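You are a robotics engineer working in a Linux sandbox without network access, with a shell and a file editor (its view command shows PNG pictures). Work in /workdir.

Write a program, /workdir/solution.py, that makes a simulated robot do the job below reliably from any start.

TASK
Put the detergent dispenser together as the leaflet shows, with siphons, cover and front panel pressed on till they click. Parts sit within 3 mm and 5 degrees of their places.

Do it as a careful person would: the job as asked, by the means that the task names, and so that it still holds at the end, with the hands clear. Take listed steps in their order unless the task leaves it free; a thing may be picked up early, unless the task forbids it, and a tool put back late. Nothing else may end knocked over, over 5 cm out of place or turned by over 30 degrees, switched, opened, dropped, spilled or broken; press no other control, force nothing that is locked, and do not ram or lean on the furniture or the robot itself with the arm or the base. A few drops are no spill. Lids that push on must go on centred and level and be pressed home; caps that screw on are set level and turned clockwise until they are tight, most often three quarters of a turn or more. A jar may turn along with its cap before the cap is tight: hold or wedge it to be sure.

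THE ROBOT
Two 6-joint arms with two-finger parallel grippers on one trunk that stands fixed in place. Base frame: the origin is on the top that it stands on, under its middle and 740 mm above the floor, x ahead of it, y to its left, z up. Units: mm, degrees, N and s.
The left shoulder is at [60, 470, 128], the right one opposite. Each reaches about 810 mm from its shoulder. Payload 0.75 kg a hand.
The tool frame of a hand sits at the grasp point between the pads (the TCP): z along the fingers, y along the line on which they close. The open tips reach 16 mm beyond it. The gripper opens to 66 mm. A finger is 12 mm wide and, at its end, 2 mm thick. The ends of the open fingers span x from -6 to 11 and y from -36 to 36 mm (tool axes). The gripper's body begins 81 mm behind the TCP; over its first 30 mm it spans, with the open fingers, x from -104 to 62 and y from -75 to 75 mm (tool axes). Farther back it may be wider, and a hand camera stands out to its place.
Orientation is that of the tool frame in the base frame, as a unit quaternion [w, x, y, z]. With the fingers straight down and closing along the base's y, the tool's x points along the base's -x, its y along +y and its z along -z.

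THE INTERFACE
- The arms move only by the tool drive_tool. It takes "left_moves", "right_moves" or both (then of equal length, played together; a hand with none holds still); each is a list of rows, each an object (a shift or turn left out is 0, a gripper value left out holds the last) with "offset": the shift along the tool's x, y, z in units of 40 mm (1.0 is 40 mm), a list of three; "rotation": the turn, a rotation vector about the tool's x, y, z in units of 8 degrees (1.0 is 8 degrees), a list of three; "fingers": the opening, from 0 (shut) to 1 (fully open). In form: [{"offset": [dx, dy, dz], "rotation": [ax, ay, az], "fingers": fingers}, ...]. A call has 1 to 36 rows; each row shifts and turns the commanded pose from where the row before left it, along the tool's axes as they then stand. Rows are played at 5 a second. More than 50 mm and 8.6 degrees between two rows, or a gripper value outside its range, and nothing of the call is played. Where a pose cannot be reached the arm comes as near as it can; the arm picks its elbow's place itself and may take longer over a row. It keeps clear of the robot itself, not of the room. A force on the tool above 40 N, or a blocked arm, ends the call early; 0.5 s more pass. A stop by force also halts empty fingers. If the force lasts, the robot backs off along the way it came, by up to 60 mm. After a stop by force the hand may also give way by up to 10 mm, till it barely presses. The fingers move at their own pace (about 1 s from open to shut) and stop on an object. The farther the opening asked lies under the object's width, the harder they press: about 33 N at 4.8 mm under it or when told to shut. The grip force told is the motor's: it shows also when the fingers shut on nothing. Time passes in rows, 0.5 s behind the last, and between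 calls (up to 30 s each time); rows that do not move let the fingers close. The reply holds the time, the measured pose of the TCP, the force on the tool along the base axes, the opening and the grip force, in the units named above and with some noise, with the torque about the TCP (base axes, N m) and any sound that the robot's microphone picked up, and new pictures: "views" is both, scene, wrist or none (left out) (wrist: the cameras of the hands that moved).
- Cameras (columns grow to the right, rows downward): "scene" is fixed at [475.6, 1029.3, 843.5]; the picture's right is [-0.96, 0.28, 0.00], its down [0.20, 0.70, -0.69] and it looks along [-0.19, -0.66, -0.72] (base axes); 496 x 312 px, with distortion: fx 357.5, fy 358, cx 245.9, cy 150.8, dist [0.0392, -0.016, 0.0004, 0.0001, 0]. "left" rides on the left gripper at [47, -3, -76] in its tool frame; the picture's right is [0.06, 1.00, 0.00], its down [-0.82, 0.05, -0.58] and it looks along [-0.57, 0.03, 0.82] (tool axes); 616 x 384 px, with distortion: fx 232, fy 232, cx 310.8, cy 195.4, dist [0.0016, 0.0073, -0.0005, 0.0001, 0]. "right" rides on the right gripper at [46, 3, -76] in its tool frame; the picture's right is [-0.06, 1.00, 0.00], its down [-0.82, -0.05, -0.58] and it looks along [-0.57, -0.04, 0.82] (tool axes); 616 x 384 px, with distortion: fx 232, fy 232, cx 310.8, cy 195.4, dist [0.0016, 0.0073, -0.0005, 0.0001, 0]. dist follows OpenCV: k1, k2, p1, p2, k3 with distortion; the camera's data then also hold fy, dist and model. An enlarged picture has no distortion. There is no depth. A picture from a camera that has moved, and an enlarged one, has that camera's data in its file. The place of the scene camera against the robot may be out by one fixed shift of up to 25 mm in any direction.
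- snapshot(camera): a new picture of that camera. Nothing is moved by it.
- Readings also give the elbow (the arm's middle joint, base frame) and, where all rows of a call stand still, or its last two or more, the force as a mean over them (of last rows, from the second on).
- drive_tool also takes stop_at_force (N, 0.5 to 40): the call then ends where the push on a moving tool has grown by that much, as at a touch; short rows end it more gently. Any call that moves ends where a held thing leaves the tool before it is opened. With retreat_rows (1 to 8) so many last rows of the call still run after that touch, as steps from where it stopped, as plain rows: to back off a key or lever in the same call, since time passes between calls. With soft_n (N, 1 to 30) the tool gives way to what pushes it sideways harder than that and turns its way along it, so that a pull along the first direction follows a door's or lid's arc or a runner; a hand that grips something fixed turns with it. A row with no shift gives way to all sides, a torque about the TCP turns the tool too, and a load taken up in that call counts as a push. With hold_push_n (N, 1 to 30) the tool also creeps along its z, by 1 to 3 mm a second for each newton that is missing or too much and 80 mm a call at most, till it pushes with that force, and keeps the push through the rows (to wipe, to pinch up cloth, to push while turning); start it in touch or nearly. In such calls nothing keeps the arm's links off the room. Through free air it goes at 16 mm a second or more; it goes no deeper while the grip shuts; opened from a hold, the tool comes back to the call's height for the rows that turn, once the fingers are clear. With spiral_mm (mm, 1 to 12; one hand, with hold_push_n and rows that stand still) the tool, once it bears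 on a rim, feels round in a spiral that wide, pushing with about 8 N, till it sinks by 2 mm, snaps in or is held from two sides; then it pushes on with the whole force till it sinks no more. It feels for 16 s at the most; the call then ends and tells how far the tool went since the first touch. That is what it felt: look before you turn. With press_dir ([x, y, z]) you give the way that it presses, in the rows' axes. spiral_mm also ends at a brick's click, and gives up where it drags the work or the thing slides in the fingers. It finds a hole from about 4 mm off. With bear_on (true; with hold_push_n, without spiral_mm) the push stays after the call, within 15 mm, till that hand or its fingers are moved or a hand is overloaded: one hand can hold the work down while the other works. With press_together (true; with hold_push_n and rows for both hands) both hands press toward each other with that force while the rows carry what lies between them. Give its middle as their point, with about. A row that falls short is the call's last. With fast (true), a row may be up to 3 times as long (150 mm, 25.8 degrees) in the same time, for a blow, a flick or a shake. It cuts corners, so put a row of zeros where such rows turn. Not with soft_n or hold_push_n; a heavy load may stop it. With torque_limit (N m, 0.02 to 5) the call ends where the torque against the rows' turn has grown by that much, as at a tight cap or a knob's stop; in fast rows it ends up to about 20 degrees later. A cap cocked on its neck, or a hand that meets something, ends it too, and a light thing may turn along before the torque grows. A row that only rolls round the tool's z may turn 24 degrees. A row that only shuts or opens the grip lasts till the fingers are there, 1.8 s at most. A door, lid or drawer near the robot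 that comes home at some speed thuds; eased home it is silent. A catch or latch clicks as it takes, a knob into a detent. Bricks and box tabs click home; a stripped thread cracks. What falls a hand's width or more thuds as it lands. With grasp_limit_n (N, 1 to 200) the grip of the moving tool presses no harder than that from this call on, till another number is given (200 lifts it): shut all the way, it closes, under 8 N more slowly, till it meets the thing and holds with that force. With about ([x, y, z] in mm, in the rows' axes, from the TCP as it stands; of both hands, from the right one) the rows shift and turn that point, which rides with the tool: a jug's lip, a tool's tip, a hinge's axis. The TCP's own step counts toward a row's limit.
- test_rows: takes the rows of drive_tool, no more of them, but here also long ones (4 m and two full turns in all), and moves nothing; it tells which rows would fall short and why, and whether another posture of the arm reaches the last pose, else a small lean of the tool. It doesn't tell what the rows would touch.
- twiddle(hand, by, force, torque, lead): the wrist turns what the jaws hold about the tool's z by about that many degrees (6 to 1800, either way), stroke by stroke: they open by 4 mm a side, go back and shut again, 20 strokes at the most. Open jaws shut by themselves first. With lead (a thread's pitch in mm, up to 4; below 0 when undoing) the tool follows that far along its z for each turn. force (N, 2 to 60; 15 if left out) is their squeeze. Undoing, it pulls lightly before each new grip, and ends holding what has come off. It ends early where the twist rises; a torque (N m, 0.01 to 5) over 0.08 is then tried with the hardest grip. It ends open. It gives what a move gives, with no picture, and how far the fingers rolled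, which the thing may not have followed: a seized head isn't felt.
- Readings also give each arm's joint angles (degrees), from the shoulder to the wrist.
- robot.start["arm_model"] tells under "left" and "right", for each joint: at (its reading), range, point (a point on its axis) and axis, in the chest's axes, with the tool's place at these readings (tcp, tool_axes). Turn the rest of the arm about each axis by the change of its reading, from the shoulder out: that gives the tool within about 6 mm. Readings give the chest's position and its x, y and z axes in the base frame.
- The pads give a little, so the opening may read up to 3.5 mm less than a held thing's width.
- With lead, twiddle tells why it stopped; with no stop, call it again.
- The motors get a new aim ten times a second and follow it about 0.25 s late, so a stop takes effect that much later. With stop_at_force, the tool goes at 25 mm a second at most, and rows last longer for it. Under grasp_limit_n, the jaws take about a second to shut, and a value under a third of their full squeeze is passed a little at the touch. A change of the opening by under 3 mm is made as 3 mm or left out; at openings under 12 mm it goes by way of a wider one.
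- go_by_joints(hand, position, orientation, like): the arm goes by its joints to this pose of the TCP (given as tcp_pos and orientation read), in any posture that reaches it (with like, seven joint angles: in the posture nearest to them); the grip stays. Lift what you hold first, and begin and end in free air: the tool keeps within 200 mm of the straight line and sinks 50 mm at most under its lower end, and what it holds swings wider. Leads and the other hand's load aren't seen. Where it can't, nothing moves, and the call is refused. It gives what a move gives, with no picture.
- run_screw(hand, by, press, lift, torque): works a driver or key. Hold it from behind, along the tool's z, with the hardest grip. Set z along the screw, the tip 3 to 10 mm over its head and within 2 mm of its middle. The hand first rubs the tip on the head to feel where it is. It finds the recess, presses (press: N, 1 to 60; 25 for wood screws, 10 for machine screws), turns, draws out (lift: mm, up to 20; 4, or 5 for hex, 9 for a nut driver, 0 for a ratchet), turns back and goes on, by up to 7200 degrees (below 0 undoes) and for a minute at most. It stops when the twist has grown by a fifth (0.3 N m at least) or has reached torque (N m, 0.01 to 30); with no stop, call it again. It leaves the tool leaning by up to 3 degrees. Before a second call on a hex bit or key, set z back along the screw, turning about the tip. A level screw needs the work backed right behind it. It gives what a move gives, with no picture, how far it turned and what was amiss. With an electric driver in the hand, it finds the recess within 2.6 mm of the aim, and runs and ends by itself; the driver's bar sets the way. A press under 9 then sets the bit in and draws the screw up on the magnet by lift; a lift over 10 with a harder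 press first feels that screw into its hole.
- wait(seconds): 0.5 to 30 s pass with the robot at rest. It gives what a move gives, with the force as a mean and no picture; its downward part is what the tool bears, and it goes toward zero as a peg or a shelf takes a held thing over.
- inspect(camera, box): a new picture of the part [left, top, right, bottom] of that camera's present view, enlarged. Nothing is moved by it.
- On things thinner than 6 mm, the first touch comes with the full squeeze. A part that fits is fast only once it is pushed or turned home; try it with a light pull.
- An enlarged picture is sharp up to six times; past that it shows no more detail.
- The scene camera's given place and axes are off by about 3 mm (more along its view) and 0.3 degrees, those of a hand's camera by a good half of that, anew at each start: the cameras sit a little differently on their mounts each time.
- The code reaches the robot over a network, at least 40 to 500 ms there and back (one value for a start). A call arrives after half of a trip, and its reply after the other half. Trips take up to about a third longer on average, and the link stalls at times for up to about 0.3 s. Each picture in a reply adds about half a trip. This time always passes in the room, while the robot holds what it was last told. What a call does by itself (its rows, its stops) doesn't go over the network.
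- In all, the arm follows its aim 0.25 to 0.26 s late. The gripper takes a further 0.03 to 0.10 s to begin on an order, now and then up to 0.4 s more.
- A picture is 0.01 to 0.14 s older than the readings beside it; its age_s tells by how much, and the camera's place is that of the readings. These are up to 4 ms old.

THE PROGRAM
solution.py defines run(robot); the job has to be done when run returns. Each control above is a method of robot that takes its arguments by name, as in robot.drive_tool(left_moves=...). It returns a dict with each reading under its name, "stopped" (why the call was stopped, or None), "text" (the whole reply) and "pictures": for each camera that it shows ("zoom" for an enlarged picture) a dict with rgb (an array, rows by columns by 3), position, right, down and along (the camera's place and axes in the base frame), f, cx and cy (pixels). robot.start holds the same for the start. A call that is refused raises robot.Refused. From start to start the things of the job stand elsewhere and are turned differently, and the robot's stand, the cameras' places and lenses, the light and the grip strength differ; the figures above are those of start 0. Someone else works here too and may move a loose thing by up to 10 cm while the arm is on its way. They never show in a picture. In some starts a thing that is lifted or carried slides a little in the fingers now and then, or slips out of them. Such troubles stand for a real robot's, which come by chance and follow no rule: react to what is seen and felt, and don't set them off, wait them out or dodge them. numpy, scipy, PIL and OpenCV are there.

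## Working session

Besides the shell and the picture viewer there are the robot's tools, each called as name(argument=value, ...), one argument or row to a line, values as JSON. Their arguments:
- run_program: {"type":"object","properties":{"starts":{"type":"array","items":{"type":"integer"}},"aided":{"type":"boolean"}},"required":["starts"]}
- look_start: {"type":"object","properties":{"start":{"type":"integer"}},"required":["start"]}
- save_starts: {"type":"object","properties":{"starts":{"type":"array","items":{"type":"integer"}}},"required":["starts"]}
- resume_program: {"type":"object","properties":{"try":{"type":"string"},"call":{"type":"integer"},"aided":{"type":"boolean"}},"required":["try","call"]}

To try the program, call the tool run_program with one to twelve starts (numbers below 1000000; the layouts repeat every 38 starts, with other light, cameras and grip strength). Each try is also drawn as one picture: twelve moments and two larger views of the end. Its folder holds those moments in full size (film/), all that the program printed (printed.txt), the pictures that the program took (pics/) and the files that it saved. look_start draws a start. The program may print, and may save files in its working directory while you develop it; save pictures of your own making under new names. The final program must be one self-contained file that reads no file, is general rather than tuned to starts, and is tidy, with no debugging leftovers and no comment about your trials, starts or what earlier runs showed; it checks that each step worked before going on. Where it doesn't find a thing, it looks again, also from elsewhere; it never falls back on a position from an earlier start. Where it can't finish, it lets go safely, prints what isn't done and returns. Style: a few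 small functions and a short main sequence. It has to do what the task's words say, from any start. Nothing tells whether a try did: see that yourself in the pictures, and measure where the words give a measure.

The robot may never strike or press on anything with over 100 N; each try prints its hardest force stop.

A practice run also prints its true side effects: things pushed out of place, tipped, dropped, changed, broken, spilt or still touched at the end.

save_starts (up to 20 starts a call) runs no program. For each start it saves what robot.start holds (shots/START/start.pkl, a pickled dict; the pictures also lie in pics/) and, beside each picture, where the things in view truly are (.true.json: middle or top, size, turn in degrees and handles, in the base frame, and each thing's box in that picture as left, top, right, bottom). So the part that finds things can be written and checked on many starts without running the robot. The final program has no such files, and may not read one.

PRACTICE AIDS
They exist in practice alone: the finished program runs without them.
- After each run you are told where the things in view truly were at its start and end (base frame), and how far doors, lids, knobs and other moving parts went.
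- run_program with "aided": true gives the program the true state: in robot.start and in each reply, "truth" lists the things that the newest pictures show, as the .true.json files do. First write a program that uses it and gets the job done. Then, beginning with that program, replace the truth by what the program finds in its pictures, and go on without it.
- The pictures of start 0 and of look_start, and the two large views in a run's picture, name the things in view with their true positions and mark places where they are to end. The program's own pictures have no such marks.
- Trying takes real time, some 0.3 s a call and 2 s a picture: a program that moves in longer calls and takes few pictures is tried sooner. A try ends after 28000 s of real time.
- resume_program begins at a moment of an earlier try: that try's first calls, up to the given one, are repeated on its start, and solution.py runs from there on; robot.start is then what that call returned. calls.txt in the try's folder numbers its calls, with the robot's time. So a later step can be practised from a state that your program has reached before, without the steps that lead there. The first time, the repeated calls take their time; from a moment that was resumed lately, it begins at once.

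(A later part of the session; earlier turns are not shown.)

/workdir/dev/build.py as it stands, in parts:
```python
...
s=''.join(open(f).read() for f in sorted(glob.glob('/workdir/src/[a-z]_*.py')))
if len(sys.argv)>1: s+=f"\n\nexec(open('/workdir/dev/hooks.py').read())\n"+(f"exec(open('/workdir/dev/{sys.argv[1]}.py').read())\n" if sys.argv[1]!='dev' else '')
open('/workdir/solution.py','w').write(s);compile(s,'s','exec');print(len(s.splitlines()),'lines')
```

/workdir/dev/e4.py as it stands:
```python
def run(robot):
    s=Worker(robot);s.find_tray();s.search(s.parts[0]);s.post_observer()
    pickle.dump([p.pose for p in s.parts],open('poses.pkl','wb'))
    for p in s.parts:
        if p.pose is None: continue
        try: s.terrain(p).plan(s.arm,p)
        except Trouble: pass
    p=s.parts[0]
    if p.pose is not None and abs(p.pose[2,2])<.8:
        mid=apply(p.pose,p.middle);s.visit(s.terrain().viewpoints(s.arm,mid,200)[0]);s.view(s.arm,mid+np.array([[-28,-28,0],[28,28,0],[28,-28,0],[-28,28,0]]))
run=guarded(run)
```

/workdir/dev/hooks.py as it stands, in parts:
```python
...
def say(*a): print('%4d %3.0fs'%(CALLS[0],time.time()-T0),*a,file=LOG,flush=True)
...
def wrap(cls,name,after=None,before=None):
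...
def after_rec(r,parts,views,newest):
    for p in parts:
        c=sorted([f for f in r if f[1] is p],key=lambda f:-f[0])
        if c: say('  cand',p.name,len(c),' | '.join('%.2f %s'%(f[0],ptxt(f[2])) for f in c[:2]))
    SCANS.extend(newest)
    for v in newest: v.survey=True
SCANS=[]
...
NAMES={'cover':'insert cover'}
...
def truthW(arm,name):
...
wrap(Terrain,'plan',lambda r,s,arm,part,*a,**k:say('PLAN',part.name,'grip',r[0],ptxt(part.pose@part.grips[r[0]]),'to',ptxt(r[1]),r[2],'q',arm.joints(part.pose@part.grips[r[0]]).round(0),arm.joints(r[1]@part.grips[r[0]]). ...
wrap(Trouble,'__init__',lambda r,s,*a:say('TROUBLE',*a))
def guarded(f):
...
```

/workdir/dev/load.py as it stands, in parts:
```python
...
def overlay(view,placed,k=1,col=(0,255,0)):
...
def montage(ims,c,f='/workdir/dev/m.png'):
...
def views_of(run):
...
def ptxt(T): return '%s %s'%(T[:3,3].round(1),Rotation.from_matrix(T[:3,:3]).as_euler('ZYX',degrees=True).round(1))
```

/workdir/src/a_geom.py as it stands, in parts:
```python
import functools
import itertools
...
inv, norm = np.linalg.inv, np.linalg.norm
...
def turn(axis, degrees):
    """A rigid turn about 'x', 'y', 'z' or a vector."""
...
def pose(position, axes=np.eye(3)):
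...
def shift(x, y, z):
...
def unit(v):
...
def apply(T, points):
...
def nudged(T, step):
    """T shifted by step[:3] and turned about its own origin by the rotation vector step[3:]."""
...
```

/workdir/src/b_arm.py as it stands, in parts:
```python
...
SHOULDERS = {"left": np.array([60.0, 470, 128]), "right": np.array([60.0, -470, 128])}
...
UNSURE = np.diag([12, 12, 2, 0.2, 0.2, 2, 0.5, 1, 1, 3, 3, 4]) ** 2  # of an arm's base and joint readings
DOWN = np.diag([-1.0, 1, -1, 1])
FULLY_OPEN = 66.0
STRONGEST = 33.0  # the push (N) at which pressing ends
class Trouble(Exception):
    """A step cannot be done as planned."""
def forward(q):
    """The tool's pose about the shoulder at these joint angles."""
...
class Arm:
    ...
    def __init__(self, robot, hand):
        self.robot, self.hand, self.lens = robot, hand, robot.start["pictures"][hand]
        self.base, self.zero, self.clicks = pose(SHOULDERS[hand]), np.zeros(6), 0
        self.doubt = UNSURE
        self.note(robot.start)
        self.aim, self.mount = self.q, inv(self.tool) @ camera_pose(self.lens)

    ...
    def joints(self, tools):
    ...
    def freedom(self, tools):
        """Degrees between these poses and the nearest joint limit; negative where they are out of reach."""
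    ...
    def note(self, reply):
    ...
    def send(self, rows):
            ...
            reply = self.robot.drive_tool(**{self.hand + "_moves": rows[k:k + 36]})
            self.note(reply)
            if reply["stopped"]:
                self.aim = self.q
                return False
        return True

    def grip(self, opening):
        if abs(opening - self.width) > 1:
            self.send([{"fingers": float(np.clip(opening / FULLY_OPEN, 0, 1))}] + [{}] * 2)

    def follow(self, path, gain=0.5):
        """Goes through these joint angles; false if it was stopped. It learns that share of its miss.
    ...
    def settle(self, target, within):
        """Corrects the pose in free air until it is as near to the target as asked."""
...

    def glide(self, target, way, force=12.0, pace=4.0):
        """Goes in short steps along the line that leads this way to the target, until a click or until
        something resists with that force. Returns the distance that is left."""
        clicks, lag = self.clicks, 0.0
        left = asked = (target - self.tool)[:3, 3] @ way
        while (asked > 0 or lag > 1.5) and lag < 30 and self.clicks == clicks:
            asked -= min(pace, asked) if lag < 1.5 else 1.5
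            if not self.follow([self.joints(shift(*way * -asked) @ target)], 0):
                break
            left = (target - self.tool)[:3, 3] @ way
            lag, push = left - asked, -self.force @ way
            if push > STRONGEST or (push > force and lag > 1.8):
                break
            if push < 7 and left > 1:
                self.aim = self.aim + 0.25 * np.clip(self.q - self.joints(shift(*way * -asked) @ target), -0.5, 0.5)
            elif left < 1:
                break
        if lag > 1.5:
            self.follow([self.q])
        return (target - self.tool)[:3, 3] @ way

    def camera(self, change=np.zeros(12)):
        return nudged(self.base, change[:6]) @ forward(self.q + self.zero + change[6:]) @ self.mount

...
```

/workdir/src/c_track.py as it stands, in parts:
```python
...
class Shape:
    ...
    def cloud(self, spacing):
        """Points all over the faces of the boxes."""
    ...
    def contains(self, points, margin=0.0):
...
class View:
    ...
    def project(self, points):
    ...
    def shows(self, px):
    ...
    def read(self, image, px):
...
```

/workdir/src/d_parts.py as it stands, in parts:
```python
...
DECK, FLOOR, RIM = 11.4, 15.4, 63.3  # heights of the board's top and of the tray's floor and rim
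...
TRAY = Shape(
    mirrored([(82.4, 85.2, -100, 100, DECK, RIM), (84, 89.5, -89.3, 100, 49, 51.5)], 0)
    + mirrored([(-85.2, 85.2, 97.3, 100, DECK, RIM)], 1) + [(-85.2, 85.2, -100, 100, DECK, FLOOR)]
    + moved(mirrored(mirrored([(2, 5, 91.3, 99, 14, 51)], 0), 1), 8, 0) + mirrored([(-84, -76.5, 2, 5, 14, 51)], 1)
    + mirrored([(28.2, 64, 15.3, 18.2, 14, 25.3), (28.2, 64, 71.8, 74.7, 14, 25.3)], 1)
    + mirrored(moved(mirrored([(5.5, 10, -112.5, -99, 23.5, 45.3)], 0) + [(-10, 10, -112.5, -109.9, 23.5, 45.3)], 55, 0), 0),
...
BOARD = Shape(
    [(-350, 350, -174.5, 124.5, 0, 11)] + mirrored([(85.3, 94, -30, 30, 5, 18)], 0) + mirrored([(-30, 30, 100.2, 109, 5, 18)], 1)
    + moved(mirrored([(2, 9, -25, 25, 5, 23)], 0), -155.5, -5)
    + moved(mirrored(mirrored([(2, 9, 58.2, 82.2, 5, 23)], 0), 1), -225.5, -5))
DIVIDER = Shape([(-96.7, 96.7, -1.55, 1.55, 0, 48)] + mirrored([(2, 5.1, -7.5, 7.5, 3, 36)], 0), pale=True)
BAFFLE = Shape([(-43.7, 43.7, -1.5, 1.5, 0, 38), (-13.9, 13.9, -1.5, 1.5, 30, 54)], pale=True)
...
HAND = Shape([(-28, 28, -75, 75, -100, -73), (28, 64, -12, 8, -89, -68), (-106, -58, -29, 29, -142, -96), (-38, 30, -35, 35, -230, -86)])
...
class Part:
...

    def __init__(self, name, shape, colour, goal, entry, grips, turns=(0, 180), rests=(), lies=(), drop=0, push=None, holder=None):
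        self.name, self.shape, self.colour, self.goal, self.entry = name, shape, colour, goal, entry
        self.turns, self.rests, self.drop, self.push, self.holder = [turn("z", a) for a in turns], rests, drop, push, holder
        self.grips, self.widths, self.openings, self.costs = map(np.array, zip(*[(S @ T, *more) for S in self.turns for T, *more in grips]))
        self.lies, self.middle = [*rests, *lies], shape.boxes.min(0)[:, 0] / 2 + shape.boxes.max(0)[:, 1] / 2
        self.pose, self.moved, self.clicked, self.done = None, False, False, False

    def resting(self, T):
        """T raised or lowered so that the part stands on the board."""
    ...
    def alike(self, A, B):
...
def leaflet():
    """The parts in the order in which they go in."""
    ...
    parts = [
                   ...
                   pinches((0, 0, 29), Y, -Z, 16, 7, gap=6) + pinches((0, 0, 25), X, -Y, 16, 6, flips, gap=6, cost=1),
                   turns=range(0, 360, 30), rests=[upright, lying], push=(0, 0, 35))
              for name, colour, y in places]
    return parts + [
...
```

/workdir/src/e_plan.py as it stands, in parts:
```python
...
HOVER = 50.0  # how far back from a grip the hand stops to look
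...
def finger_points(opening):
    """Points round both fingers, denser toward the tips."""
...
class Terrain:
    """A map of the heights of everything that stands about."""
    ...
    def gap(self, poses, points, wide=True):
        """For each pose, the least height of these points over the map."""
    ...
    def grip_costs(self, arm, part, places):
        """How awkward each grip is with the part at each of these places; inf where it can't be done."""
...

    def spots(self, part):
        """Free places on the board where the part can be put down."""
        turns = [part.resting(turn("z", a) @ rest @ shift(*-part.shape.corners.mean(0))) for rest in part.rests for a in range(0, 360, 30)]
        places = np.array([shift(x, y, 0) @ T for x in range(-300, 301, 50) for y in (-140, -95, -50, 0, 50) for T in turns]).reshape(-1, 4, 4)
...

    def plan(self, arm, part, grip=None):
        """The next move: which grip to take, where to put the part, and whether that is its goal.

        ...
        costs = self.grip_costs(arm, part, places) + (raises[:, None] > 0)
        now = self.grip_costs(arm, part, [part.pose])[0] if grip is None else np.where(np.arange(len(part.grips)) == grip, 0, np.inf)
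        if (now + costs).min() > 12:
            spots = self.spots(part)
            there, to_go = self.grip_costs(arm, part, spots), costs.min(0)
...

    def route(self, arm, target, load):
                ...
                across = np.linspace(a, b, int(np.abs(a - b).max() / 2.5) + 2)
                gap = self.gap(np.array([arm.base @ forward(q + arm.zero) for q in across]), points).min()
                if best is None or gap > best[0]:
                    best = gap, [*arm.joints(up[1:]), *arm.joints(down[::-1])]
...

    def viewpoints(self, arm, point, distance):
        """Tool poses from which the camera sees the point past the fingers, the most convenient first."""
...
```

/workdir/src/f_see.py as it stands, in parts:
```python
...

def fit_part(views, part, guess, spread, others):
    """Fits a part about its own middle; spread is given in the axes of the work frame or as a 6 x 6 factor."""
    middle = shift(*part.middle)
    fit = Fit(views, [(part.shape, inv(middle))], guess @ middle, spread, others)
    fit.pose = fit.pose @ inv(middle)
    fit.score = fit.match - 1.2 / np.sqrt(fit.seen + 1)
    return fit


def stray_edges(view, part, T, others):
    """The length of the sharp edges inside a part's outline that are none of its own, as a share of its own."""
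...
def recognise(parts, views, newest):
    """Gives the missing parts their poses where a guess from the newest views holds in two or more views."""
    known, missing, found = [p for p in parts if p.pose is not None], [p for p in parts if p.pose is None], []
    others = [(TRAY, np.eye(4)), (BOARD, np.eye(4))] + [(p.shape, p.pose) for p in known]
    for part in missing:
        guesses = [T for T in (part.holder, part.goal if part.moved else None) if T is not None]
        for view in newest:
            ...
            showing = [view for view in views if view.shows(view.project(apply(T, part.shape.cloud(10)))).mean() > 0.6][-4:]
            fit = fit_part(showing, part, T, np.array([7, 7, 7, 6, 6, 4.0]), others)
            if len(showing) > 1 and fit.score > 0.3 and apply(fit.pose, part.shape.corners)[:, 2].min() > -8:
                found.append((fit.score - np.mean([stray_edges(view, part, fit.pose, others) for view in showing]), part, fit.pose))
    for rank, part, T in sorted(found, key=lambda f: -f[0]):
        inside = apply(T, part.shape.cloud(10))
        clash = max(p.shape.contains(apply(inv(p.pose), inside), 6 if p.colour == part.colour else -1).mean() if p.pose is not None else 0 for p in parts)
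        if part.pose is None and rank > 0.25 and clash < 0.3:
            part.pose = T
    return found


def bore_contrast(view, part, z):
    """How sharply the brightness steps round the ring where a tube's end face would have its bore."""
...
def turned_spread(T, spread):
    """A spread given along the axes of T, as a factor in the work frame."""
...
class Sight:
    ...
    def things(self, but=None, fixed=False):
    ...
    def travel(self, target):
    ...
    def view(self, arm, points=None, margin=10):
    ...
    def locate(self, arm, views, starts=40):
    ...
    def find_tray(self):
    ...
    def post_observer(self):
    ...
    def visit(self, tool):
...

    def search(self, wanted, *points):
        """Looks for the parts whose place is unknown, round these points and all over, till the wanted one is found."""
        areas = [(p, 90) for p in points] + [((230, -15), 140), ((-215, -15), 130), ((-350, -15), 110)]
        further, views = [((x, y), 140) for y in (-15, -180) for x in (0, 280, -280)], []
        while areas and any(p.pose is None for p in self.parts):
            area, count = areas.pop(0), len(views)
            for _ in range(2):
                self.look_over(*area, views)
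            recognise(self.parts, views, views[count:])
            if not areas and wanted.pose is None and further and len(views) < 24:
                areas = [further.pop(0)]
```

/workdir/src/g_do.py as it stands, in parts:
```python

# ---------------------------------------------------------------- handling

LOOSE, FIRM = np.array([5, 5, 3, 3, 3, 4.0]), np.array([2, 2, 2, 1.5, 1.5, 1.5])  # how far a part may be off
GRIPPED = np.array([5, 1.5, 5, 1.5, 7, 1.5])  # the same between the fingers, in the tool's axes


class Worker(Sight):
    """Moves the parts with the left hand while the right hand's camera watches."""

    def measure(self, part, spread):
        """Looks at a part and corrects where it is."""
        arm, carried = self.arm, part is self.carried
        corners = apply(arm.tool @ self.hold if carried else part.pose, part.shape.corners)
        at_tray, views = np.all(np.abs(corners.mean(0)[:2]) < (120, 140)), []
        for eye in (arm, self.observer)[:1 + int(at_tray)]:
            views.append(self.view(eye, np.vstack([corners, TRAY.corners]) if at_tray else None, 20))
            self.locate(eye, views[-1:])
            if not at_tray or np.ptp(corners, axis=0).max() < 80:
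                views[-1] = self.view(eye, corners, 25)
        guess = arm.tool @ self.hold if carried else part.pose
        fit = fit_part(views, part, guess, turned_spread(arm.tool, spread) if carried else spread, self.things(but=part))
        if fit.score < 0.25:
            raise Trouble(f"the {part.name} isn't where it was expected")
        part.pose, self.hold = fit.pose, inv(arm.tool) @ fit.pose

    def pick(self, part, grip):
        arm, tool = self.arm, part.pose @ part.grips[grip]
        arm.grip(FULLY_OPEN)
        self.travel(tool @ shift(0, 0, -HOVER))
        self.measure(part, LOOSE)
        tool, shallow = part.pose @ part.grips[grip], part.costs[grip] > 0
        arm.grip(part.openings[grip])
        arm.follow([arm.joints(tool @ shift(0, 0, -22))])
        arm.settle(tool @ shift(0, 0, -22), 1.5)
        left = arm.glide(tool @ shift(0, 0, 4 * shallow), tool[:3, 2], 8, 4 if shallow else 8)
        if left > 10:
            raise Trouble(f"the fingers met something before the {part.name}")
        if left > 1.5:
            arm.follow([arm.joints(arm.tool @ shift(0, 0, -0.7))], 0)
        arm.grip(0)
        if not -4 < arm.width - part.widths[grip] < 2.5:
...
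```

View /workdir/dev/m2.png

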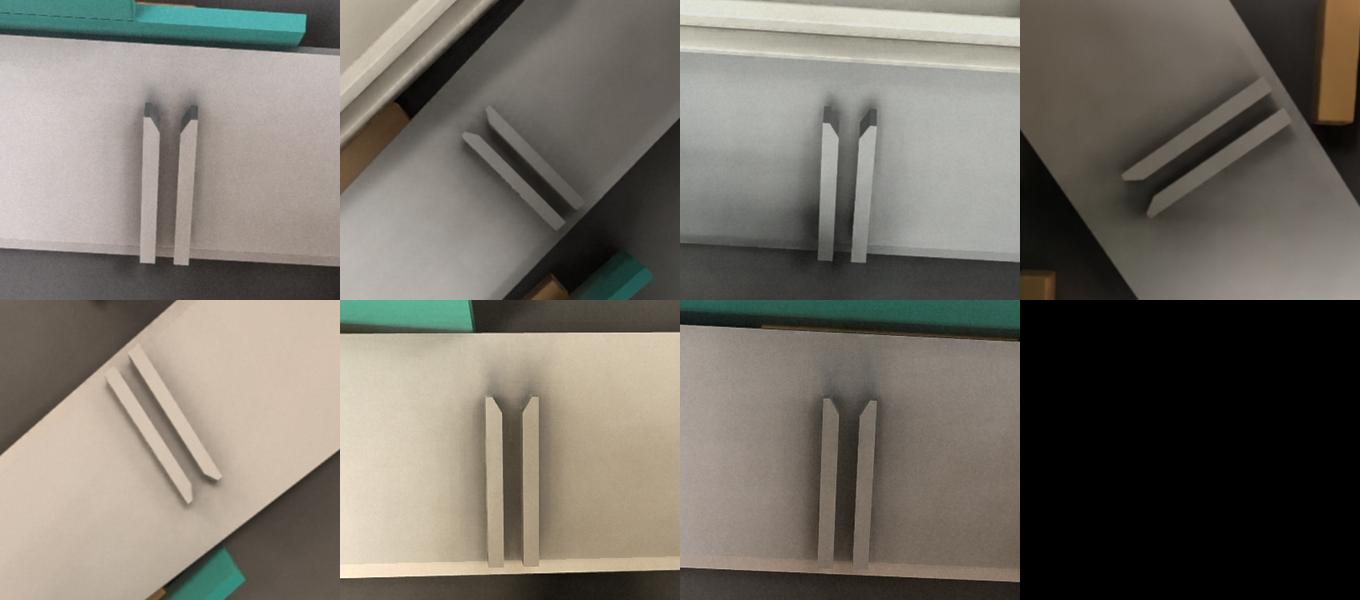

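```bash
cd /workdir; cat > dev/t16.py <<'E'
exec(open('/workdir/dev/load.py').read())
ims=[]
for s in (39,24,25):
    V=[v for v in views_of('018_start%d'%s) if v.survey];P=pickle.load(open('/workdir/runs/018_start%d/poses.pkl'%s,'rb'))
    p=leaflet()[1];others=[(TRAY,np.eye(4)),(BOARD,np.eye(4)),(DIVIDER,P[0])]
    f=fit_part(V[2:4],p,p.holder,np.array([7,7,7,6,6,4.]),others);print(s,f.match,f.seen,ptxt(f.pose),'|',ptxt(P[1]))
    for v in V[2:4]:
        c=v.project(np.array([-155,-5,40.])).astype(int)*3
        im=np.pad(overlay(v,[(BAFFLE,f.pose)]+others,3),((200,200),(200,200),(0,0)));ims.append(im[c[1]:c[1]+400,c[0]:c[0]+400])
montage(ims,3)
E
python3 dev/t16.py
```

```text
39 0.6383699195971047 267 [-156.5   -5.2   12.4] [90.  -0.2  6.4] | [-148.1  -11.    27.2] [ 84.2  28.1 -12.1]
24 0.5735462611479366 321 [-155.4   -4.9   12.5] [90.  -0.2 -0.3] | [-143.   -10.5   17.7] [-91.  -12.1  14.3]
25 0.6452032958761063 300 [-155.7   -4.9   12.3] [90.2 -0.3  5.4] | [-145.3   -3.8   12.4] [90.4 -1.2 -9.9]
```

View /workdir/dev/m.png

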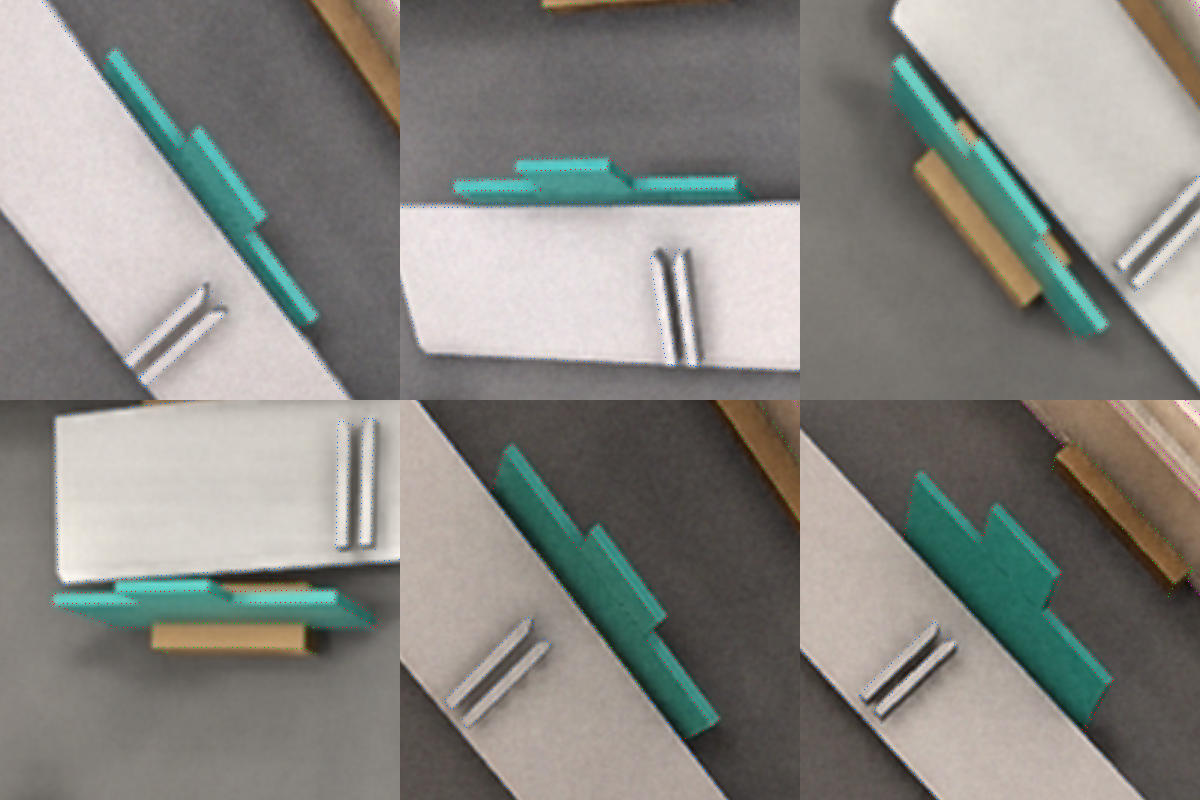

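```bash
cd /workdir; python3 - <<'E'
def sub(f,a,b):
    s=open(f).read();assert s.count(a)==1,(f,a,s.count(a));open(f,'w').write(s.replace(a,b))
f='src/f_see.py'
sub(f,'''    fit.pose = fit.pose @ inv(middle)
    fit.score = fit.match - 1.2 / np.sqrt(fit.seen + 1)
    return fit
''','''    points = apply(fit.pose @ inv(middle), part.shape.cloud(4) if part.shape.tube is None else part.shape.hull)
    fit.afloat = (points[:, 2] - DECK * BOARD.contains(points * (1, 1, 0) + Z)).min()
    if loose and abs(fit.afloat) < 8:
        pull = fit.covariance[:, 2] / (fit.covariance[2, 2] + (0.08 + np.ptp(points, axis=0).max() / 700) ** 2)
        fit.pose = nudged(fit.pose, -fit.afloat * pull)
    fit.pose, fit.score = fit.pose @ inv(middle), fit.match - 1.2 / np.sqrt(fit.seen + 1)
    return fit
''')
sub(f,'''def fit_part(views, part, guess, spread, others):
    """Fits a part about its own middle; spread is given in the axes of the work frame or as a 6 x 6 factor."""''','''def fit_part(views, part, guess, spread, others, loose=False):
    """Fits a part about its own middle; spread is given in the axes of the work frame or as a 6 x 6 factor.

    A loose part is drawn onto the board or table as far as the pictures leave its height open."""''')
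sub(f,'''np.array([7, 7, 7, 6, 6, 4.0]), others)
            if len(showing) > 1 and fit.score > 0.3 and apply(fit.pose, part.shape.corners)[:, 2].min() > -8:
                found.append((fit.score - np.mean([stray_edges(view, part, fit.pose, others) for view in showing]), part, fit.pose))
''','''np.array([7, 7, 7, 6, 6, 4.0]), others, loose=True)
            if len(showing) > 1 and fit.score > 0.3 and fit.afloat > -8:
                stray = np.mean([stray_edges(view, part, fit.pose, others) for view in showing]) if part.colour == "pale" else 0
                found.append((fit.score - stray - min(0.1, abs(fit.afloat) / 80), part, fit.pose))
''')
sub(f,"rank > 0.25 and clash < 0.3:\n            part.pose = T","rank > 0.28 and clash < 0.3:\n            part.pose, part.sure = T, part.shape.tube is None")
E
cat > dev/t17.py <<'E'
exec(open('/workdir/dev/load.py').read())
class FA(Arm):
    def __init__(s):
        s.base=inv(pose((343,237,0))@turn('z',-135)@shift(0,25,0))@pose(SHOULDERS['left']);s.zero=np.zeros(6);s.q=np.array([-30,0,90,0,80,0.]);s.width=66
for run in sys.argv[1:]:
    V=[v for v in views_of(run) if v.survey];P=leaflet();t=time.time();out=[]
    for k in range(0,len(V),2):
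        r=recognise(P,V[:k+2],V[k:k+2])
        for p in P:
            c=sorted([f for f in r if f[1] is p],key=lambda f:-f[0])
            if c:
                o=[f[0] for f in c if not p.alike(f[2],c[0][2])]
                out.append('%s %.2f/%.2f%s'%(p.name[:1]+p.name.split()[-1][:3],c[0][0],max(o+[0]),'' if p.pose is not None else 'X'))
    print(run,'%.0fs'%(time.time()-t),' '.join(out))
    pickle.dump([p.pose for p in P],open('/workdir/runs/%s/poses.pkl'%run,'wb'))
    for p in P:
        if p.pose is None: print('  MISSING',p.name);continue
        if p in P[:2]:print('   ',p.name,ptxt(p.pose))
E
python3 dev/t17.py $(cd runs; ls -d 018*)
```

```text
018_start10 12s ldiv -0.10/0.00X bins 0.65/0.00 bsip 0.53/0.00 ssip 0.48/0.00 ccov 0.63/0.00 fpan -0.47/0.00X ldiv 0.68/0.59 lbaf 0.51/0.37 fpan -0.45/0.00X fpan 0.53/0.41
    long divider [-205.1   46.5   19.5] [83.9  4.6 83.9]
    liquid baffle [-155.5   -4.5   12.1] [90.1 -0.6  5.2]
  MISSING softener insert
018_start20 12s ldiv -0.07/0.00X bins 0.73/0.00 sins 0.66/0.00 bsip 0.66/0.00 ssip 0.52/0.00 ccov 0.66/0.00 fpan -0.29/0.00X ldiv 0.77/0.68 lbaf 0.45/0.23 fpan 0.57/0.41
    long divider [-203.6  -58.7   18.6] [93.7 -3.5 79.7]
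    liquid baffle [-156.5   -5.1   11.6] [90.2  0.1  5.6]
018_start24 12s ldiv -0.09/0.00X bins 0.65/0.32 sins 0.60/0.31 bsip 0.59/0.43 ssip 0.50/0.50 ccov 0.65/0.00 fpan -0.30/0.00X ldiv 0.70/0.62 lbaf 0.50/0.38 fpan 0.51/0.42
    long divider [-140.5  -44.1   19.3] [93.3 -3.6 88.6]
    liquid baffle [-155.3   -4.7   11.7] [-90.    0.4   0.3]
018_start25 10s ldiv -0.07/0.00X bins 0.74/0.00 sins 0.64/0.48 bsip 0.68/0.00 ssip 0.55/0.54 ccov 0.67/0.00 fpan -0.28/0.00X ldiv 0.79/0.70 lbaf 0.54/0.00 fpan 0.62/0.39
    long divider [-205.8    2.    18.3] [90.3  0.2 79.7]
    liquid baffle [-154.6   -4.6   12. ] [-89.7   0.6  -4.2]
018_start27 10s ldiv -0.09/0.00X bins 0.66/0.00 sins 0.51/0.00 bsip 0.63/0.00 ssip 0.54/0.00 ccov 0.65/0.00 fpan -0.29/0.00X ldiv 0.43/0.07 lbaf 0.56/0.38 fpan 0.59/0.44
    long divider [-125.1  -43.6   16.1] [89.9  0.2 53.5]
    liquid baffle [-154.8   -5.    11.7] [90.1 -0.3 -0.5]
018_start31 9s ldiv -0.07/0.00X bins 0.60/0.00 bsip 0.67/0.66 ssip 0.52/0.51 ccov 0.63/0.00 fpan -0.45/0.00X ldiv 0.58/0.44 lbaf 0.43/0.00 fpan 0.57/0.48
    long divider [-225.6   -5.2   11.8] [89.8  0.1  0.4]
    liquid baffle [-154.9   -4.4   12. ] [89.9 -0.7 -0.4]
  MISSING softener insert
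018_start34 10s ldiv -0.10/0.00X bins 0.52/0.00 sins 0.54/0.32 bsip 0.66/0.66 ssip 0.57/0.56 ccov 0.62/0.00 fpan -0.38/0.00X ldiv 0.70/0.64 lbaf 0.51/0.00 fpan 0.58/0.47
    long divider [-211.   -68.6   18.6] [126.6  -0.1  86.7]
    liquid baffle [-155.3   -4.7   11.6] [-90.1   0.3   0.4]
018_start39 11s ldiv -0.14/0.00X bins 0.68/0.00 sins 0.59/0.00 bsip 0.61/0.61 ssip 0.60/0.59 ccov 0.63/0.00 ldiv 0.64/0.34 lbaf 0.44/0.37 fpan 0.57/0.35
    long divider [-197.5  -26.5   16.5] [90.1  0.1 60.5]
    liquid baffle [-156.4   -5.    11.7] [90.  -0.3  6.5]
```

```bash
cd /workdir; grep -h "grip 0" runs/016_start*/log.txt | awk '{printf "%s ",$NF}'; echo; python3 - <<'E'
def sub(f,a,b):
    s=open(f).read();assert s.count(a)==1,(f,a,s.count(a));open(f,'w').write(s.replace(a,b))
f='src/b_arm.py'
sub(f,'''            self.note(reply)
            if reply["stopped"]:
                self.aim = self.q
                return False
''','''            self.note(reply)
            if reply["stopped"]:
                self.aim = self.q
            if self.holding and ("left the tool" in (reply["stopped"] or "") or self.width < 0.4):
                self.holding = False
                raise Trouble("the part slipped out of the fingers")
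            if reply["stopped"]:
                return False
''')
sub(f,"self.base, self.zero, self.clicks = pose(SHOULDERS[hand]), np.zeros(6), 0\n        self.doubt = UNSURE\n","self.base, self.zero, self.doubt = pose(SHOULDERS[hand]), np.zeros(6), UNSURE\n        self.clicks, self.holding = 0, False\n")
s=open(f).read();a=s.index('    def glide(');b=s.index('    def camera(')
s=s[:a]+'''    def glide(self, target, way, force=12.0, pace=4.0):
        """Goes in short steps along the line that leads this way to the target, until a click or until
        something resists with that force. Returns the distance that is left."""
        clicks, lag, bent = self.clicks, 0.0, np.zeros(6)
        left = asked = (target - self.tool)[:3, 3] @ way
        while (asked > 0 or lag > 1.5) and lag < 30 and self.clicks == clicks:
            asked -= min(pace, asked) if lag < 1.5 else 1.5
            if not self.follow([self.joints(shift(*way * -asked) @ target) - bent], 0):
                break
            left = (target - self.tool)[:3, 3] @ way
            lag, push = left - asked, -self.force @ way
            if push > max(force, STRONGEST) or (push > force and lag > 1.8) or left < 1:
                break
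            if push < 7:
                self.aim = self.aim + 0.25 * np.clip(self.q - self.joints(shift(*way * -asked) @ target), -0.5, 0.5)
            else:
                bent += 0.4 * np.clip(self.q - self.joints(shift(*way * -left) @ target), -0.5, 0.5)
        if lag > 1.5:
            self.follow([self.q])
        return (target - self.tool)[:3, 3] @ way

'''+s[b:]
open(f,'w').write(s)

f='src/f_see.py'
s=open(f).read();a=s.index('    def search(')
s=s[:a]+'''    def search(self, wanted, *points):
        """Looks for the parts whose place is unknown, round these points and all over, till the wanted one is found."""
        board = [((230, -15), 140), ((-215, -15), 130), ((-350, -15), 110)]
        areas, views = [(p, 90) for p in points] + board, []
        further = [((0, -15), 140)] + board + [((x, -200), 140) for x in (0, 280, -280)]
        while areas and len(views) < 30 and any(p.pose is None for p in self.parts):
            area, count = areas.pop(0), len(views)
            for _ in range(2):
                self.look_over(*area, views)
            hints = recognise(self.parts, views, views[count:])
            if hints and area[1] > 90:
                areas.insert(0, (hints[0], 90))
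            if not areas and wanted.pose is None and further:
                areas = [further.pop(0)]
'''
s=s.replace('''    """Gives the missing parts their poses where a guess from the newest views holds in two or more views."""''','''    """Gives the missing parts their poses where a guess from the newest views holds in two or more views.

    Returns the points at which a part seems to lie that only one view shows."""''')
s=s.replace('''            if len(showing) > 1 and fit.score > 0.3 and fit.afloat > -8:''','''            if fit.score > 0.3 and fit.afloat > -8:''')
s=s.replace("abs(fit.afloat) / 80), part, fit.pose))","abs(fit.afloat) / 80), part, fit.pose, len(showing)))")
s=s.replace("    for rank, part, T in sorted(found, key=lambda f: -f[0]):","    found = sorted([f for f in found if f[0] > 0.28], key=lambda f: -f[0])\n    for _, part, T, count in found:")
s=s.replace("if part.pose is None and rank > 0.28 and clash < 0.3:","if part.pose is None and count > 1 and clash < 0.3:")
s=s.replace("    return found\n","    return [apply(T, part.middle) for _, part, T, count in found if part.pose is None and count == 1]\n")
s=s.replace("guesses = [T for T in (part.holder, part.goal if part.moved else None) if T is not None]","guesses = [T for T in [part.holder] if T is not None] + [shift(0, 0, h) @ part.goal for h in (0, 15, 30) if part.moved]")
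open(f,'w').write(s)

f='src/d_parts.py'
sub(f,"self.pose, self.moved, self.clicked, self.done = None, False, False, False","self.twin = shift(*self.middle * (1, 0, 1)) @ turn(\"y\", 180) @ shift(*self.middle * (-1, 0, -1))  # the other way up\n        self.pose, self.sure, self.moved, self.clicked, self.done = None, False, False, False, False")
f='src/e_plan.py'
sub(f,'''    def spots(self, part):
        """Free places on the board where the part can be put down."""
        turns = [part.resting(turn("z", a) @ rest @ shift(*-part.shape.corners.mean(0))) for rest in part.rests for a in range(0, 360, 30)]''','''    def spots(self, part, rests):
        """Free places on the board where the part can be put down in one of these ways."""
        turns = [part.resting(turn("z", a) @ rest @ shift(*-part.middle)) for rest in rests for a in range(0, 360, 30)]''')
sub(f,"spots = self.spots(part)","spots = self.spots(part, part.rests)")
sub(f,'''    def plan(self, arm, part, grip=None):''','''    def plan(self, arm, part):''')
sub(f,"now = self.grip_costs(arm, part, [part.pose])[0] if grip is None else np.where(np.arange(len(part.grips)) == grip, 0, np.inf)","now = self.grip_costs(arm, part, [part.pose])[0]")
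sub(f,'''                gap = self.gap(np.array([arm.base @ forward(q + arm.zero) for q in across]), points).min()
''','''                gap = self.gap(np.array([arm.base @ forward(q + arm.zero) for q in across]), points).min()
''')
open('src/g_do.py','w').write('''

# ---------------------------------------------------------------- handling

LOOSE, FIRM = np.array([5, 5, 3, 3, 3, 4.0]), np.array([2, 2, 2, 1.5, 1.5, 1.5])  # how far a part may be off
GRIPPED = np.array([5, 1.5, 5, 1.5, 7, 1.5])  # the same between the fingers, in the tool's axes


class Worker(Sight):
    """Moves the parts with the left hand while the right hand's camera watches."""

    def measure(self, part, spread, *alternatives):
        """Looks at a part and corrects where it is; returns the hand camera's picture of it."""
        arm, carried = self.arm, part is self.carried
        corners = apply(arm.tool @ self.hold if carried else part.pose, part.shape.corners)
        at_tray, views = np.all(np.abs(corners.mean(0)[:2]) < (110, 130)), []
        for eye in (arm, self.observer)[:1 + int(at_tray)]:
            views.append(self.view(eye, np.vstack([corners, TRAY.corners]) if at_tray else None, 20))
            self.locate(eye, views[-1:])
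            if not at_tray or np.ptp(corners, axis=0).max() < 80:
                views[-1] = self.view(eye, corners, 25)
        guess, spread = (arm.tool @ self.hold, turned_spread(arm.tool, spread)) if carried else (part.pose, spread)
        fit = max((fit_part(views, part, T, spread, self.things(but=part), loose=not (carried or at_tray))
                   for T in (guess, *alternatives)), key=lambda fit: fit.score)
        if fit.score < 0.25:
            raise Trouble(f"the {part.name} isn't where it was expected")
        part.pose, self.hold = fit.pose, inv(arm.tool) @ fit.pose
        return views[0]

    def tell_ends(self, part):
        """Looks at the ends of a siphon to find the open one."""
        contrasts = {0: 0.14, 35: 0.14}
        for z in contrasts:
            end, outward = apply(part.pose, (0, 0, z)), part.pose[:3, 2] * (1 if z else -1)
            if outward[2] > -0.5:
                tools = self.terrain().viewpoints(self.arm, end, 220)
                facing = unit((tools @ self.arm.mount)[:, :3, 3] - end) @ unit(outward + 0.9 * Z)
                self.visit(tools[np.argmax(facing - np.linspace(0, 0.04, len(tools)))])
                contrasts[z] = bore_contrast(self.measure(part, LOOSE), part, z)
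        part.pose, part.sure = part.pose @ part.twin if contrasts[35] > contrasts[0] else part.pose, True

    def pick(self, part, grip):
        """Takes hold of a part; false if a close look shows that it lies otherwise than planned."""
        arm, expected = self.arm, part.pose
        arm.grip(FULLY_OPEN)
        self.travel(expected @ part.grips[grip] @ shift(0, 0, -HOVER))
        self.measure(part, LOOSE, *[expected @ part.twin] * (part.colour == "pale" and abs(expected[2, 2]) < 0.8))
        if not part.alike(expected, part.pose):
            return False
        tool, shallow = part.pose @ part.grips[grip], part.costs[grip] > 0
        arm.grip(part.openings[grip])
        arm.follow([arm.joints(tool @ shift(0, 0, -22))])
        arm.settle(tool @ shift(0, 0, -22), 1.5)
        left = arm.glide(tool @ shift(0, 0, 4 * shallow), tool[:3, 2], 8, 4 if shallow else 8)
        if left > 10:
            raise Trouble(f"the fingers met something before the {part.name}")
        if left > 1.5:
            arm.follow([arm.joints(arm.tool @ shift(0, 0, -0.7))], 0)
        arm.grip(0)
        if not max(0.5, part.widths[grip] - 4) < arm.width < part.widths[grip] + 2.5:
            raise Trouble(f"the fingers missed the {part.name}")
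        self.carried, self.hold, arm.holding, part.moved, part.clicked = part, inv(arm.tool) @ part.pose, True, True, False
        return True

    def let_go(self, wider=14):
        """Opens the fingers a little and draws them back."""
        arm = self.arm
        if self.carried:
            self.carried.pose = arm.tool @ self.hold
        self.carried, arm.holding = None, False
        arm.grip(arm.width + wider)
        back = np.array([arm.tool @ shift(0, 0, -d) for d in (4, 10, 20, 35, HOVER)])
        arm.follow(arm.joints(back[:1 + np.cumprod(arm.freedom(back[1:]) > 0).sum()]))

    def put_down(self, part, place, look=True):
        self.travel(shift(0, 0, 30) @ place @ inv(self.hold))
        if look:
            self.measure(part, GRIPPED)
        self.arm.settle(shift(0, 0, 12) @ place @ inv(self.hold), 2)
        self.arm.glide(shift(0, 0, -8) @ place @ inv(self.hold), -Z, 8)

    def insert(self, part, place):
        """Lowers the held part into its place; where it catches, it is raised a little and lined up anew."""
        arm, height = self.arm, part.goal[2, 3] + part.entry - place[2, 3]
        self.travel(shift(0, 0, height + 6) @ place @ inv(self.hold))
        self.measure(part, GRIPPED)
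        for attempt in range(10):
            aside = shift(*0.12 * attempt * np.array([np.cos(2.4 * attempt), np.sin(2.4 * attempt), 0]))
            arm.settle(shift(0, 0, height) @ place @ inv(self.hold), 1.2)
            self.measure(part, GRIPPED)
            tool, clicks = aside @ place @ inv(self.hold), arm.clicks
            arm.settle(shift(0, 0, height) @ tool, 0.7)
            height = arm.glide(shift(0, 0, -4) @ tool, -Z) - 4
            if part.push and height < 4 and arm.clicks == clicks:
                height = arm.glide(shift(0, 0, -8) @ tool, -Z, STRONGEST + min(attempt, 3) * 2, 1.5) - 8
            part.clicked = arm.clicks > clicks
            if part.clicked or (height < 2.5 and (not part.push or attempt > 3)):
                return
            height += 7
        raise Trouble(f"the {part.name} does not go in")

    def press(self, part):
        """Presses the part home with the shut fingertips."""
        arm, clicks = self.arm, self.arm.clicks
        tools = np.array([shift(*apply(part.pose, part.push)) @ turn("z", a) @ DOWN @ shift(0, 0, -16) for a in range(0, 360, 90)])
        tool = tools[np.argmin(np.abs(arm.joints(tools) - arm.q).sum(1) + 999 * (arm.freedom(tools) < 3))]
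        self.travel(shift(0, 0, 15) @ tool)
        arm.grip(0)
        arm.settle(shift(0, 0, 8) @ tool, 1.2)
        arm.glide(shift(0, 0, -14) @ tool, -Z, STRONGEST + 5, 3)
        part.clicked |= arm.clicks > clicks
        self.let_go(0)
        self.check(part)

    def check(self, part, *alternatives):
        """Looks where a part has come to rest."""
        self.arm.grip(FULLY_OPEN)
        self.measure(part, FIRM if alternatives else LOOSE, *alternatives)

    def move(self, part):
        """Brings the part one step nearer to its place."""
        if not part.sure:
            self.tell_ends(part)
        grip, place, final = self.terrain(part).plan(self.arm, part)
        if self.pick(part, grip):
            (self.insert if final else self.put_down)(part, place)
            self.let_go(part.openings[grip] - part.widths[grip] + 1)
            self.check(part, *[shift(0, 0, part.goal[2, 3] - place[2, 3]) @ place] * int(final))

    def recover(self):
        """Frees the hand, putting down what it still holds, and forgets where the loose parts were."""
        arm, part = self.arm, self.carried
        with contextlib.suppress(Trouble):
            if arm.holding:
                terrain, now = self.terrain(), arm.tool @ self.hold
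                spots = terrain.spots(part, [pose((0, 0, 0), now[:3, :3])])
                tools = spots @ inv(self.hold)
                good = (arm.freedom(shift(0, 0, 30) @ tools) > 3) & (terrain.gap(tools, HAND.cloud(16)) > 4) & (terrain.gap(tools, finger_points(FULLY_OPEN)) > -6)
                costs = np.abs(arm.joints(tools[good]) - arm.q).sum(1) + 0.5 * norm(spots[good, :2, 3] - (np.sign(now[0, 3]) * 210, -50), axis=1)
                if good.any():
                    self.put_down(part, spots[good][np.argmin(costs)], look=False)
        with contextlib.suppress(Trouble):
            self.let_go()
        for loose in self.parts:
            loose.pose = loose.pose if loose.done else None

    def install(self, part):
        """Gets a part into its place and checks it there; returns whether it is."""
        last_seen = []
        for _ in range(16):
            try:
                if part.pose is None:
                    self.search(part, *last_seen)
                if part.pose is None:
                    return False
                miss = part.miss(part.pose)
                if norm(miss[:2]) > 2.6 or norm(miss[3:]) > 4.5 or miss[2] > (4 if part.push else 2.3):
                    self.move(part)
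                elif part.push and not part.clicked:
                    self.press(part)
                else:
                    part.done = True
                    return True
            except Trouble as trouble:
                print(f"{part.name}: {trouble}; looking again")
                last_seen = [self.arm.tool[:3, 3]]
                self.recover()
        return False

    def withdraw(self):
        """Takes the hand up and away from the work."""
        with contextlib.suppress(Trouble):
            self.arm.grip(FULLY_OPEN)
            self.travel(self.terrain().viewpoints(self.arm, np.array([0, -15, RIM]), 300)[0])
''')
open('src/z_main.py','w').write('''

def run(robot):
    worker = Worker(robot)
    parts = worker.parts
    try:
        worker.find_tray()
        worker.search(parts[0])
        worker.post_observer()
        for part in parts:
            if part.seat:
                part.goal = shift(*apply(part.seat.pose, (0, 0, 20))[:2], part.goal[2, 3])
            if not worker.install(part):
                break
    except (Trouble, robot.Refused) as trouble:
        print(trouble)
        worker.recover()
    worker.withdraw()
    left = [part.name for part in parts if not part.done]
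    print("Not done: " + ", ".join(left) if left else "The dispenser is put together.")
''')
sub('src/a_geom.py',"import functools","import contextlib\nimport functools")
f='src/d_parts.py'
sub(f,"push=None, holder=None):","push=None, holder=None, seat=None):")
sub(f,"self.turns, self.rests, self.drop, self.push, self.holder = [turn(\"z\", a) for a in turns], rests, drop, push, holder","self.turns, self.rests, self.drop, self.push, self.holder, self.seat = [turn(\"z\", a) for a in turns], rests, drop, push, holder, seat")
sub(f,'''push=(0, 0, 35))
              for name, colour, y in places]''','''push=(0, 0, 35), seat=insert)
              for (name, colour, y), insert in zip(places, parts[2:])]''')
h='dev/hooks.py'
s=open(h).read();a=s.index("    for p in parts:\n        c=sorted");b=s.index("    SCANS.extend")
s=s[:a]+"    say('  recognise hints',np.round(r),[p.name for p in parts if p.pose is None])\n"+s[b:]
s=s.replace("wrap(Trouble,","""wrap(Worker,'install',lambda r,s,p:say('RESULT',p.name,r,'' if p.pose is None else p.miss(p.pose),p.clicked,truthW(s.arm,NAMES.get(p.name,p.name))))
wrap(globals(),'bore_contrast',lambda r,v,p,z:say('  bore',z,'%.3f'%r))
wrap(Trouble,""")
open(h,'w').write(s)
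E
cat > dev/t18.py <<'E'
exec(open('/workdir/dev/load.py').read())
class FA(Arm):
    def __init__(s):
        s.base=inv(pose((343,237,0))@turn('z',-135)@shift(0,25,0))@pose(SHOULDERS['left']);s.zero=np.zeros(6);s.q=np.array([-30,0,90,0,80,0.]);s.width=66
arm=FA()
for run in sys.argv[1:]:
    P=leaflet()
    for p,T in zip(P,pickle.load(open('/workdir/runs/%s/poses.pkl'%run,'rb'))): p.pose=T
    for p in P:
        if p.pose is None: continue
        out=[];t=time.time()
        for _ in range(5):
            ter=Terrain([(TRAY,np.eye(4)),(BOARD,np.eye(4))]+[(q.shape,q.pose) for q in P if q is not p and q.pose is not None],arm)
            try: g,pl,fin=ter.plan(arm,p)
            except Trouble: out.append('FAIL');break
            tl=lambda T:np.degrees(np.arccos(-(T@p.grips[g])[2,2]))
            out.append('g%d tilt %.0f>%.0f %s'%(g,tl(p.pose),tl(pl),ptxt(pl) if not fin else 'z%.0f'%pl[2,3]));p.pose=pl
            if fin: break
        p.pose=p.goal
        if len(out)>1 or 'tilt 0' not in out[0] and p in (P[0],P[7],P[4]) or out==['FAIL']: print(run[4:],p.name[:8],' | '.join(out),'%.0fs'%(time.time()-t))
E
python3 dev/t18.py $(cd runs; ls -d 018*) | sed 's/  */ /g'
```

```text
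1.8 -79.] 1.8 89.] 50.4 87.] 50.6 14.7 14.7 -92.] 11.0 0.0 0.0 98.] 15.4 1.9 -79.] 2.2 89.] 50.4 88.] 50.4 14.6 14.9 -91.] 10.8 98.] 15.4 1.8 -79.] 2.1 89.] 50.2 88.] 50.1 14.7 14.7 -91.] 10.9 98.] 15.4 1.9 -79.] 2.3 89.] 50.2 88.] 50.2 14.8 14.8 -91.] 11.0 98.] 15.2 
start10 long div g3 tilt 8>0 [-200. -116. 18.9] [ 0. 0. 90.] | g12 tilt 45>45 z15 1s
start10 front pa g20 tilt 1>0 [168.8 -32. 27. ] [60. 0. 90.] | g31 tilt 45>45 [ 200. -141.4 11.4] [180. 0. 0.] | g1 tilt 0>0 z11 0s
start20 long div FAIL 0s
start20 front pa g27 tilt 39>53 [ 200. -141.4 11.4] [180. 0. 0.] | g1 tilt 0>0 z11 0s
start24 long div FAIL 0s
start24 bleach s g3 tilt 0>0 [ -91.2 -124.8 18.4] [-30. 0. 90.] | g13 tilt 45>45 [ 100. -140. 11.4] [-120. 0. 0.] | g41 tilt 0>0 z19 3s
start24 softener g2 tilt 12>0 [ 191.2 -124.8 18.4] [30. 0. 90.] | g13 tilt 45>45 [ 150. -140. 11.4] [-120. 0. 0.] | g60 tilt 0>0 z19 3s
start24 front pa g8 tilt 36>53 [200.7 -96.2 11.4] [-150. 0. 0.] | g1 tilt 0>0 z11 0s
start25 long div g3 tilt 10>0 [-200. -116. 18.9] [ 0. 0. 90.] | g12 tilt 45>45 z15 0s
start25 softener g3 tilt 5>0 [ -91.2 -124.8 18.4] [-30. 0. 90.] | g13 tilt 45>45 [ 150. -140. 11.4] [-120. 0. 0.] | g60 tilt 0>0 z19 4s
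start25 front pa g6 tilt 11>20 [281.2 -68. 27. ] [-120. 0. 90.] | g9 tilt 37>53 [200.7 -96.2 11.4] [-150. 0. 0.] | g1 tilt 0>0 z11 0s
start27 long div g12 tilt 8>45 z15 0s
start27 bleach s g80 tilt 1>0 z19 0s
start27 front pa g26 tilt 38>53 [ 200. -141.4 11.4] [180. 0. 0.] | g1 tilt 0>0 z11 0s
start31 bleach s g9 tilt 26>53 [ 100. -140. 11.4] [-120. 0. 0.] | g41 tilt 0>0 z19 2s
start31 softener g2 tilt 7>0 [ 191.2 -124.8 18.4] [30. 0. 90.] | g17 tilt 53>37 z19 2s
start31 front pa g8 tilt 30>53 [200.7 -96.2 11.4] [-150. 0. 0.] | g1 tilt 0>0 z11 0s
start34 long div g2 tilt 3>0 [-200. -116. 18.9] [ 0. 0. 90.] | g17 tilt 53>37 z15 0s
start34 bleach s g8 tilt 43>53 [-100. -140. 11.4] [150. 0. 0.] | g81 tilt 0>0 z19 2s
start34 softener g13 tilt 42>45 [ 150. -140. 11.4] [-120. 0. 0.] | g60 tilt 0>0 z19 2s
start39 long div g8 tilt 8>53 z35 0s
start39 bleach s g17 tilt 47>37 [ 100. -140. 11.4] [-120. 0. 0.] | g41 tilt 0>0 z19 2s
start39 softener g3 tilt 2>0 [ -91.2 -124.8 18.4] [-30. 0. 90.] | g13 tilt 45>45 [ 150. -140. 11.4] [-120. 0. 0.] | g60 tilt 0>0 z19 4s
start39 front pa g6 tilt 8>20 [281.2 -68. 27. ] [-120. 0. 90.] | g9 tilt 37>53 [200.7 -96.2 11.4] [-150. 0. 0.] | g1 tilt 0>0 z11 0s
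```

```bash
cd /workdir; cat > dev/t19.py <<'E'
exec(open('/workdir/dev/t18.py').read().split('for run')[0])
for run in sys.argv[1:]:
    P=leaflet()
    for p,T in zip(P,pickle.load(open('/workdir/runs/%s/poses.pkl'%run,'rb'))): p.pose=T
    p=P[0];ter=Terrain([(TRAY,np.eye(4)),(BOARD,np.eye(4))]+[(q.shape,q.pose) for q in P if q is not p and q.pose is not None],arm)
    print(ter.grip_costs(arm,p,[p.pose])[0][:20]);print(ter.grip_costs(arm,p,[p.goal,shift(0,0,20)@p.goal,p.goal@turn('z',180),shift(0,0,20)@p.goal@turn('z',180)]).min(0)[:20]);print(len(ter.spots(p,p.rests)))
    print(arm.freedom(p.pose@p.grips[:20]).round())
E
python3 dev/t19.py 018_start20 018_start24
```

```text
[ inf  inf 2.54 2.49 3.06 3.06 3.02 2.88  inf  inf  inf 4.44  inf  inf  inf  inf  inf  inf  inf  inf]
[1.29 1.19  inf  inf  inf  inf  inf  inf 3.21  inf  inf  inf 2.98 3.29  inf  inf 2.73 2.79  inf  inf]
0
[30. 30. 42. 49. 41. 41. 31. 40. 38. 38. 27. 29. 40. 40. 22. 22. 44. 44. 16. 16.]
[inf inf  3.  3. inf inf inf inf inf inf inf inf inf inf inf inf inf inf inf inf]
[1.29 1.19  inf  inf  inf  inf  inf  inf 3.21  inf  inf  inf 2.98 3.26  inf  inf 2.73 2.78  inf  inf]
0
[22. 22. 44. 44. 40. 40. 40. 48. 45. 45. 31. 40. 50. 42. 29. 35. 48. 34. 27. 31.]
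```

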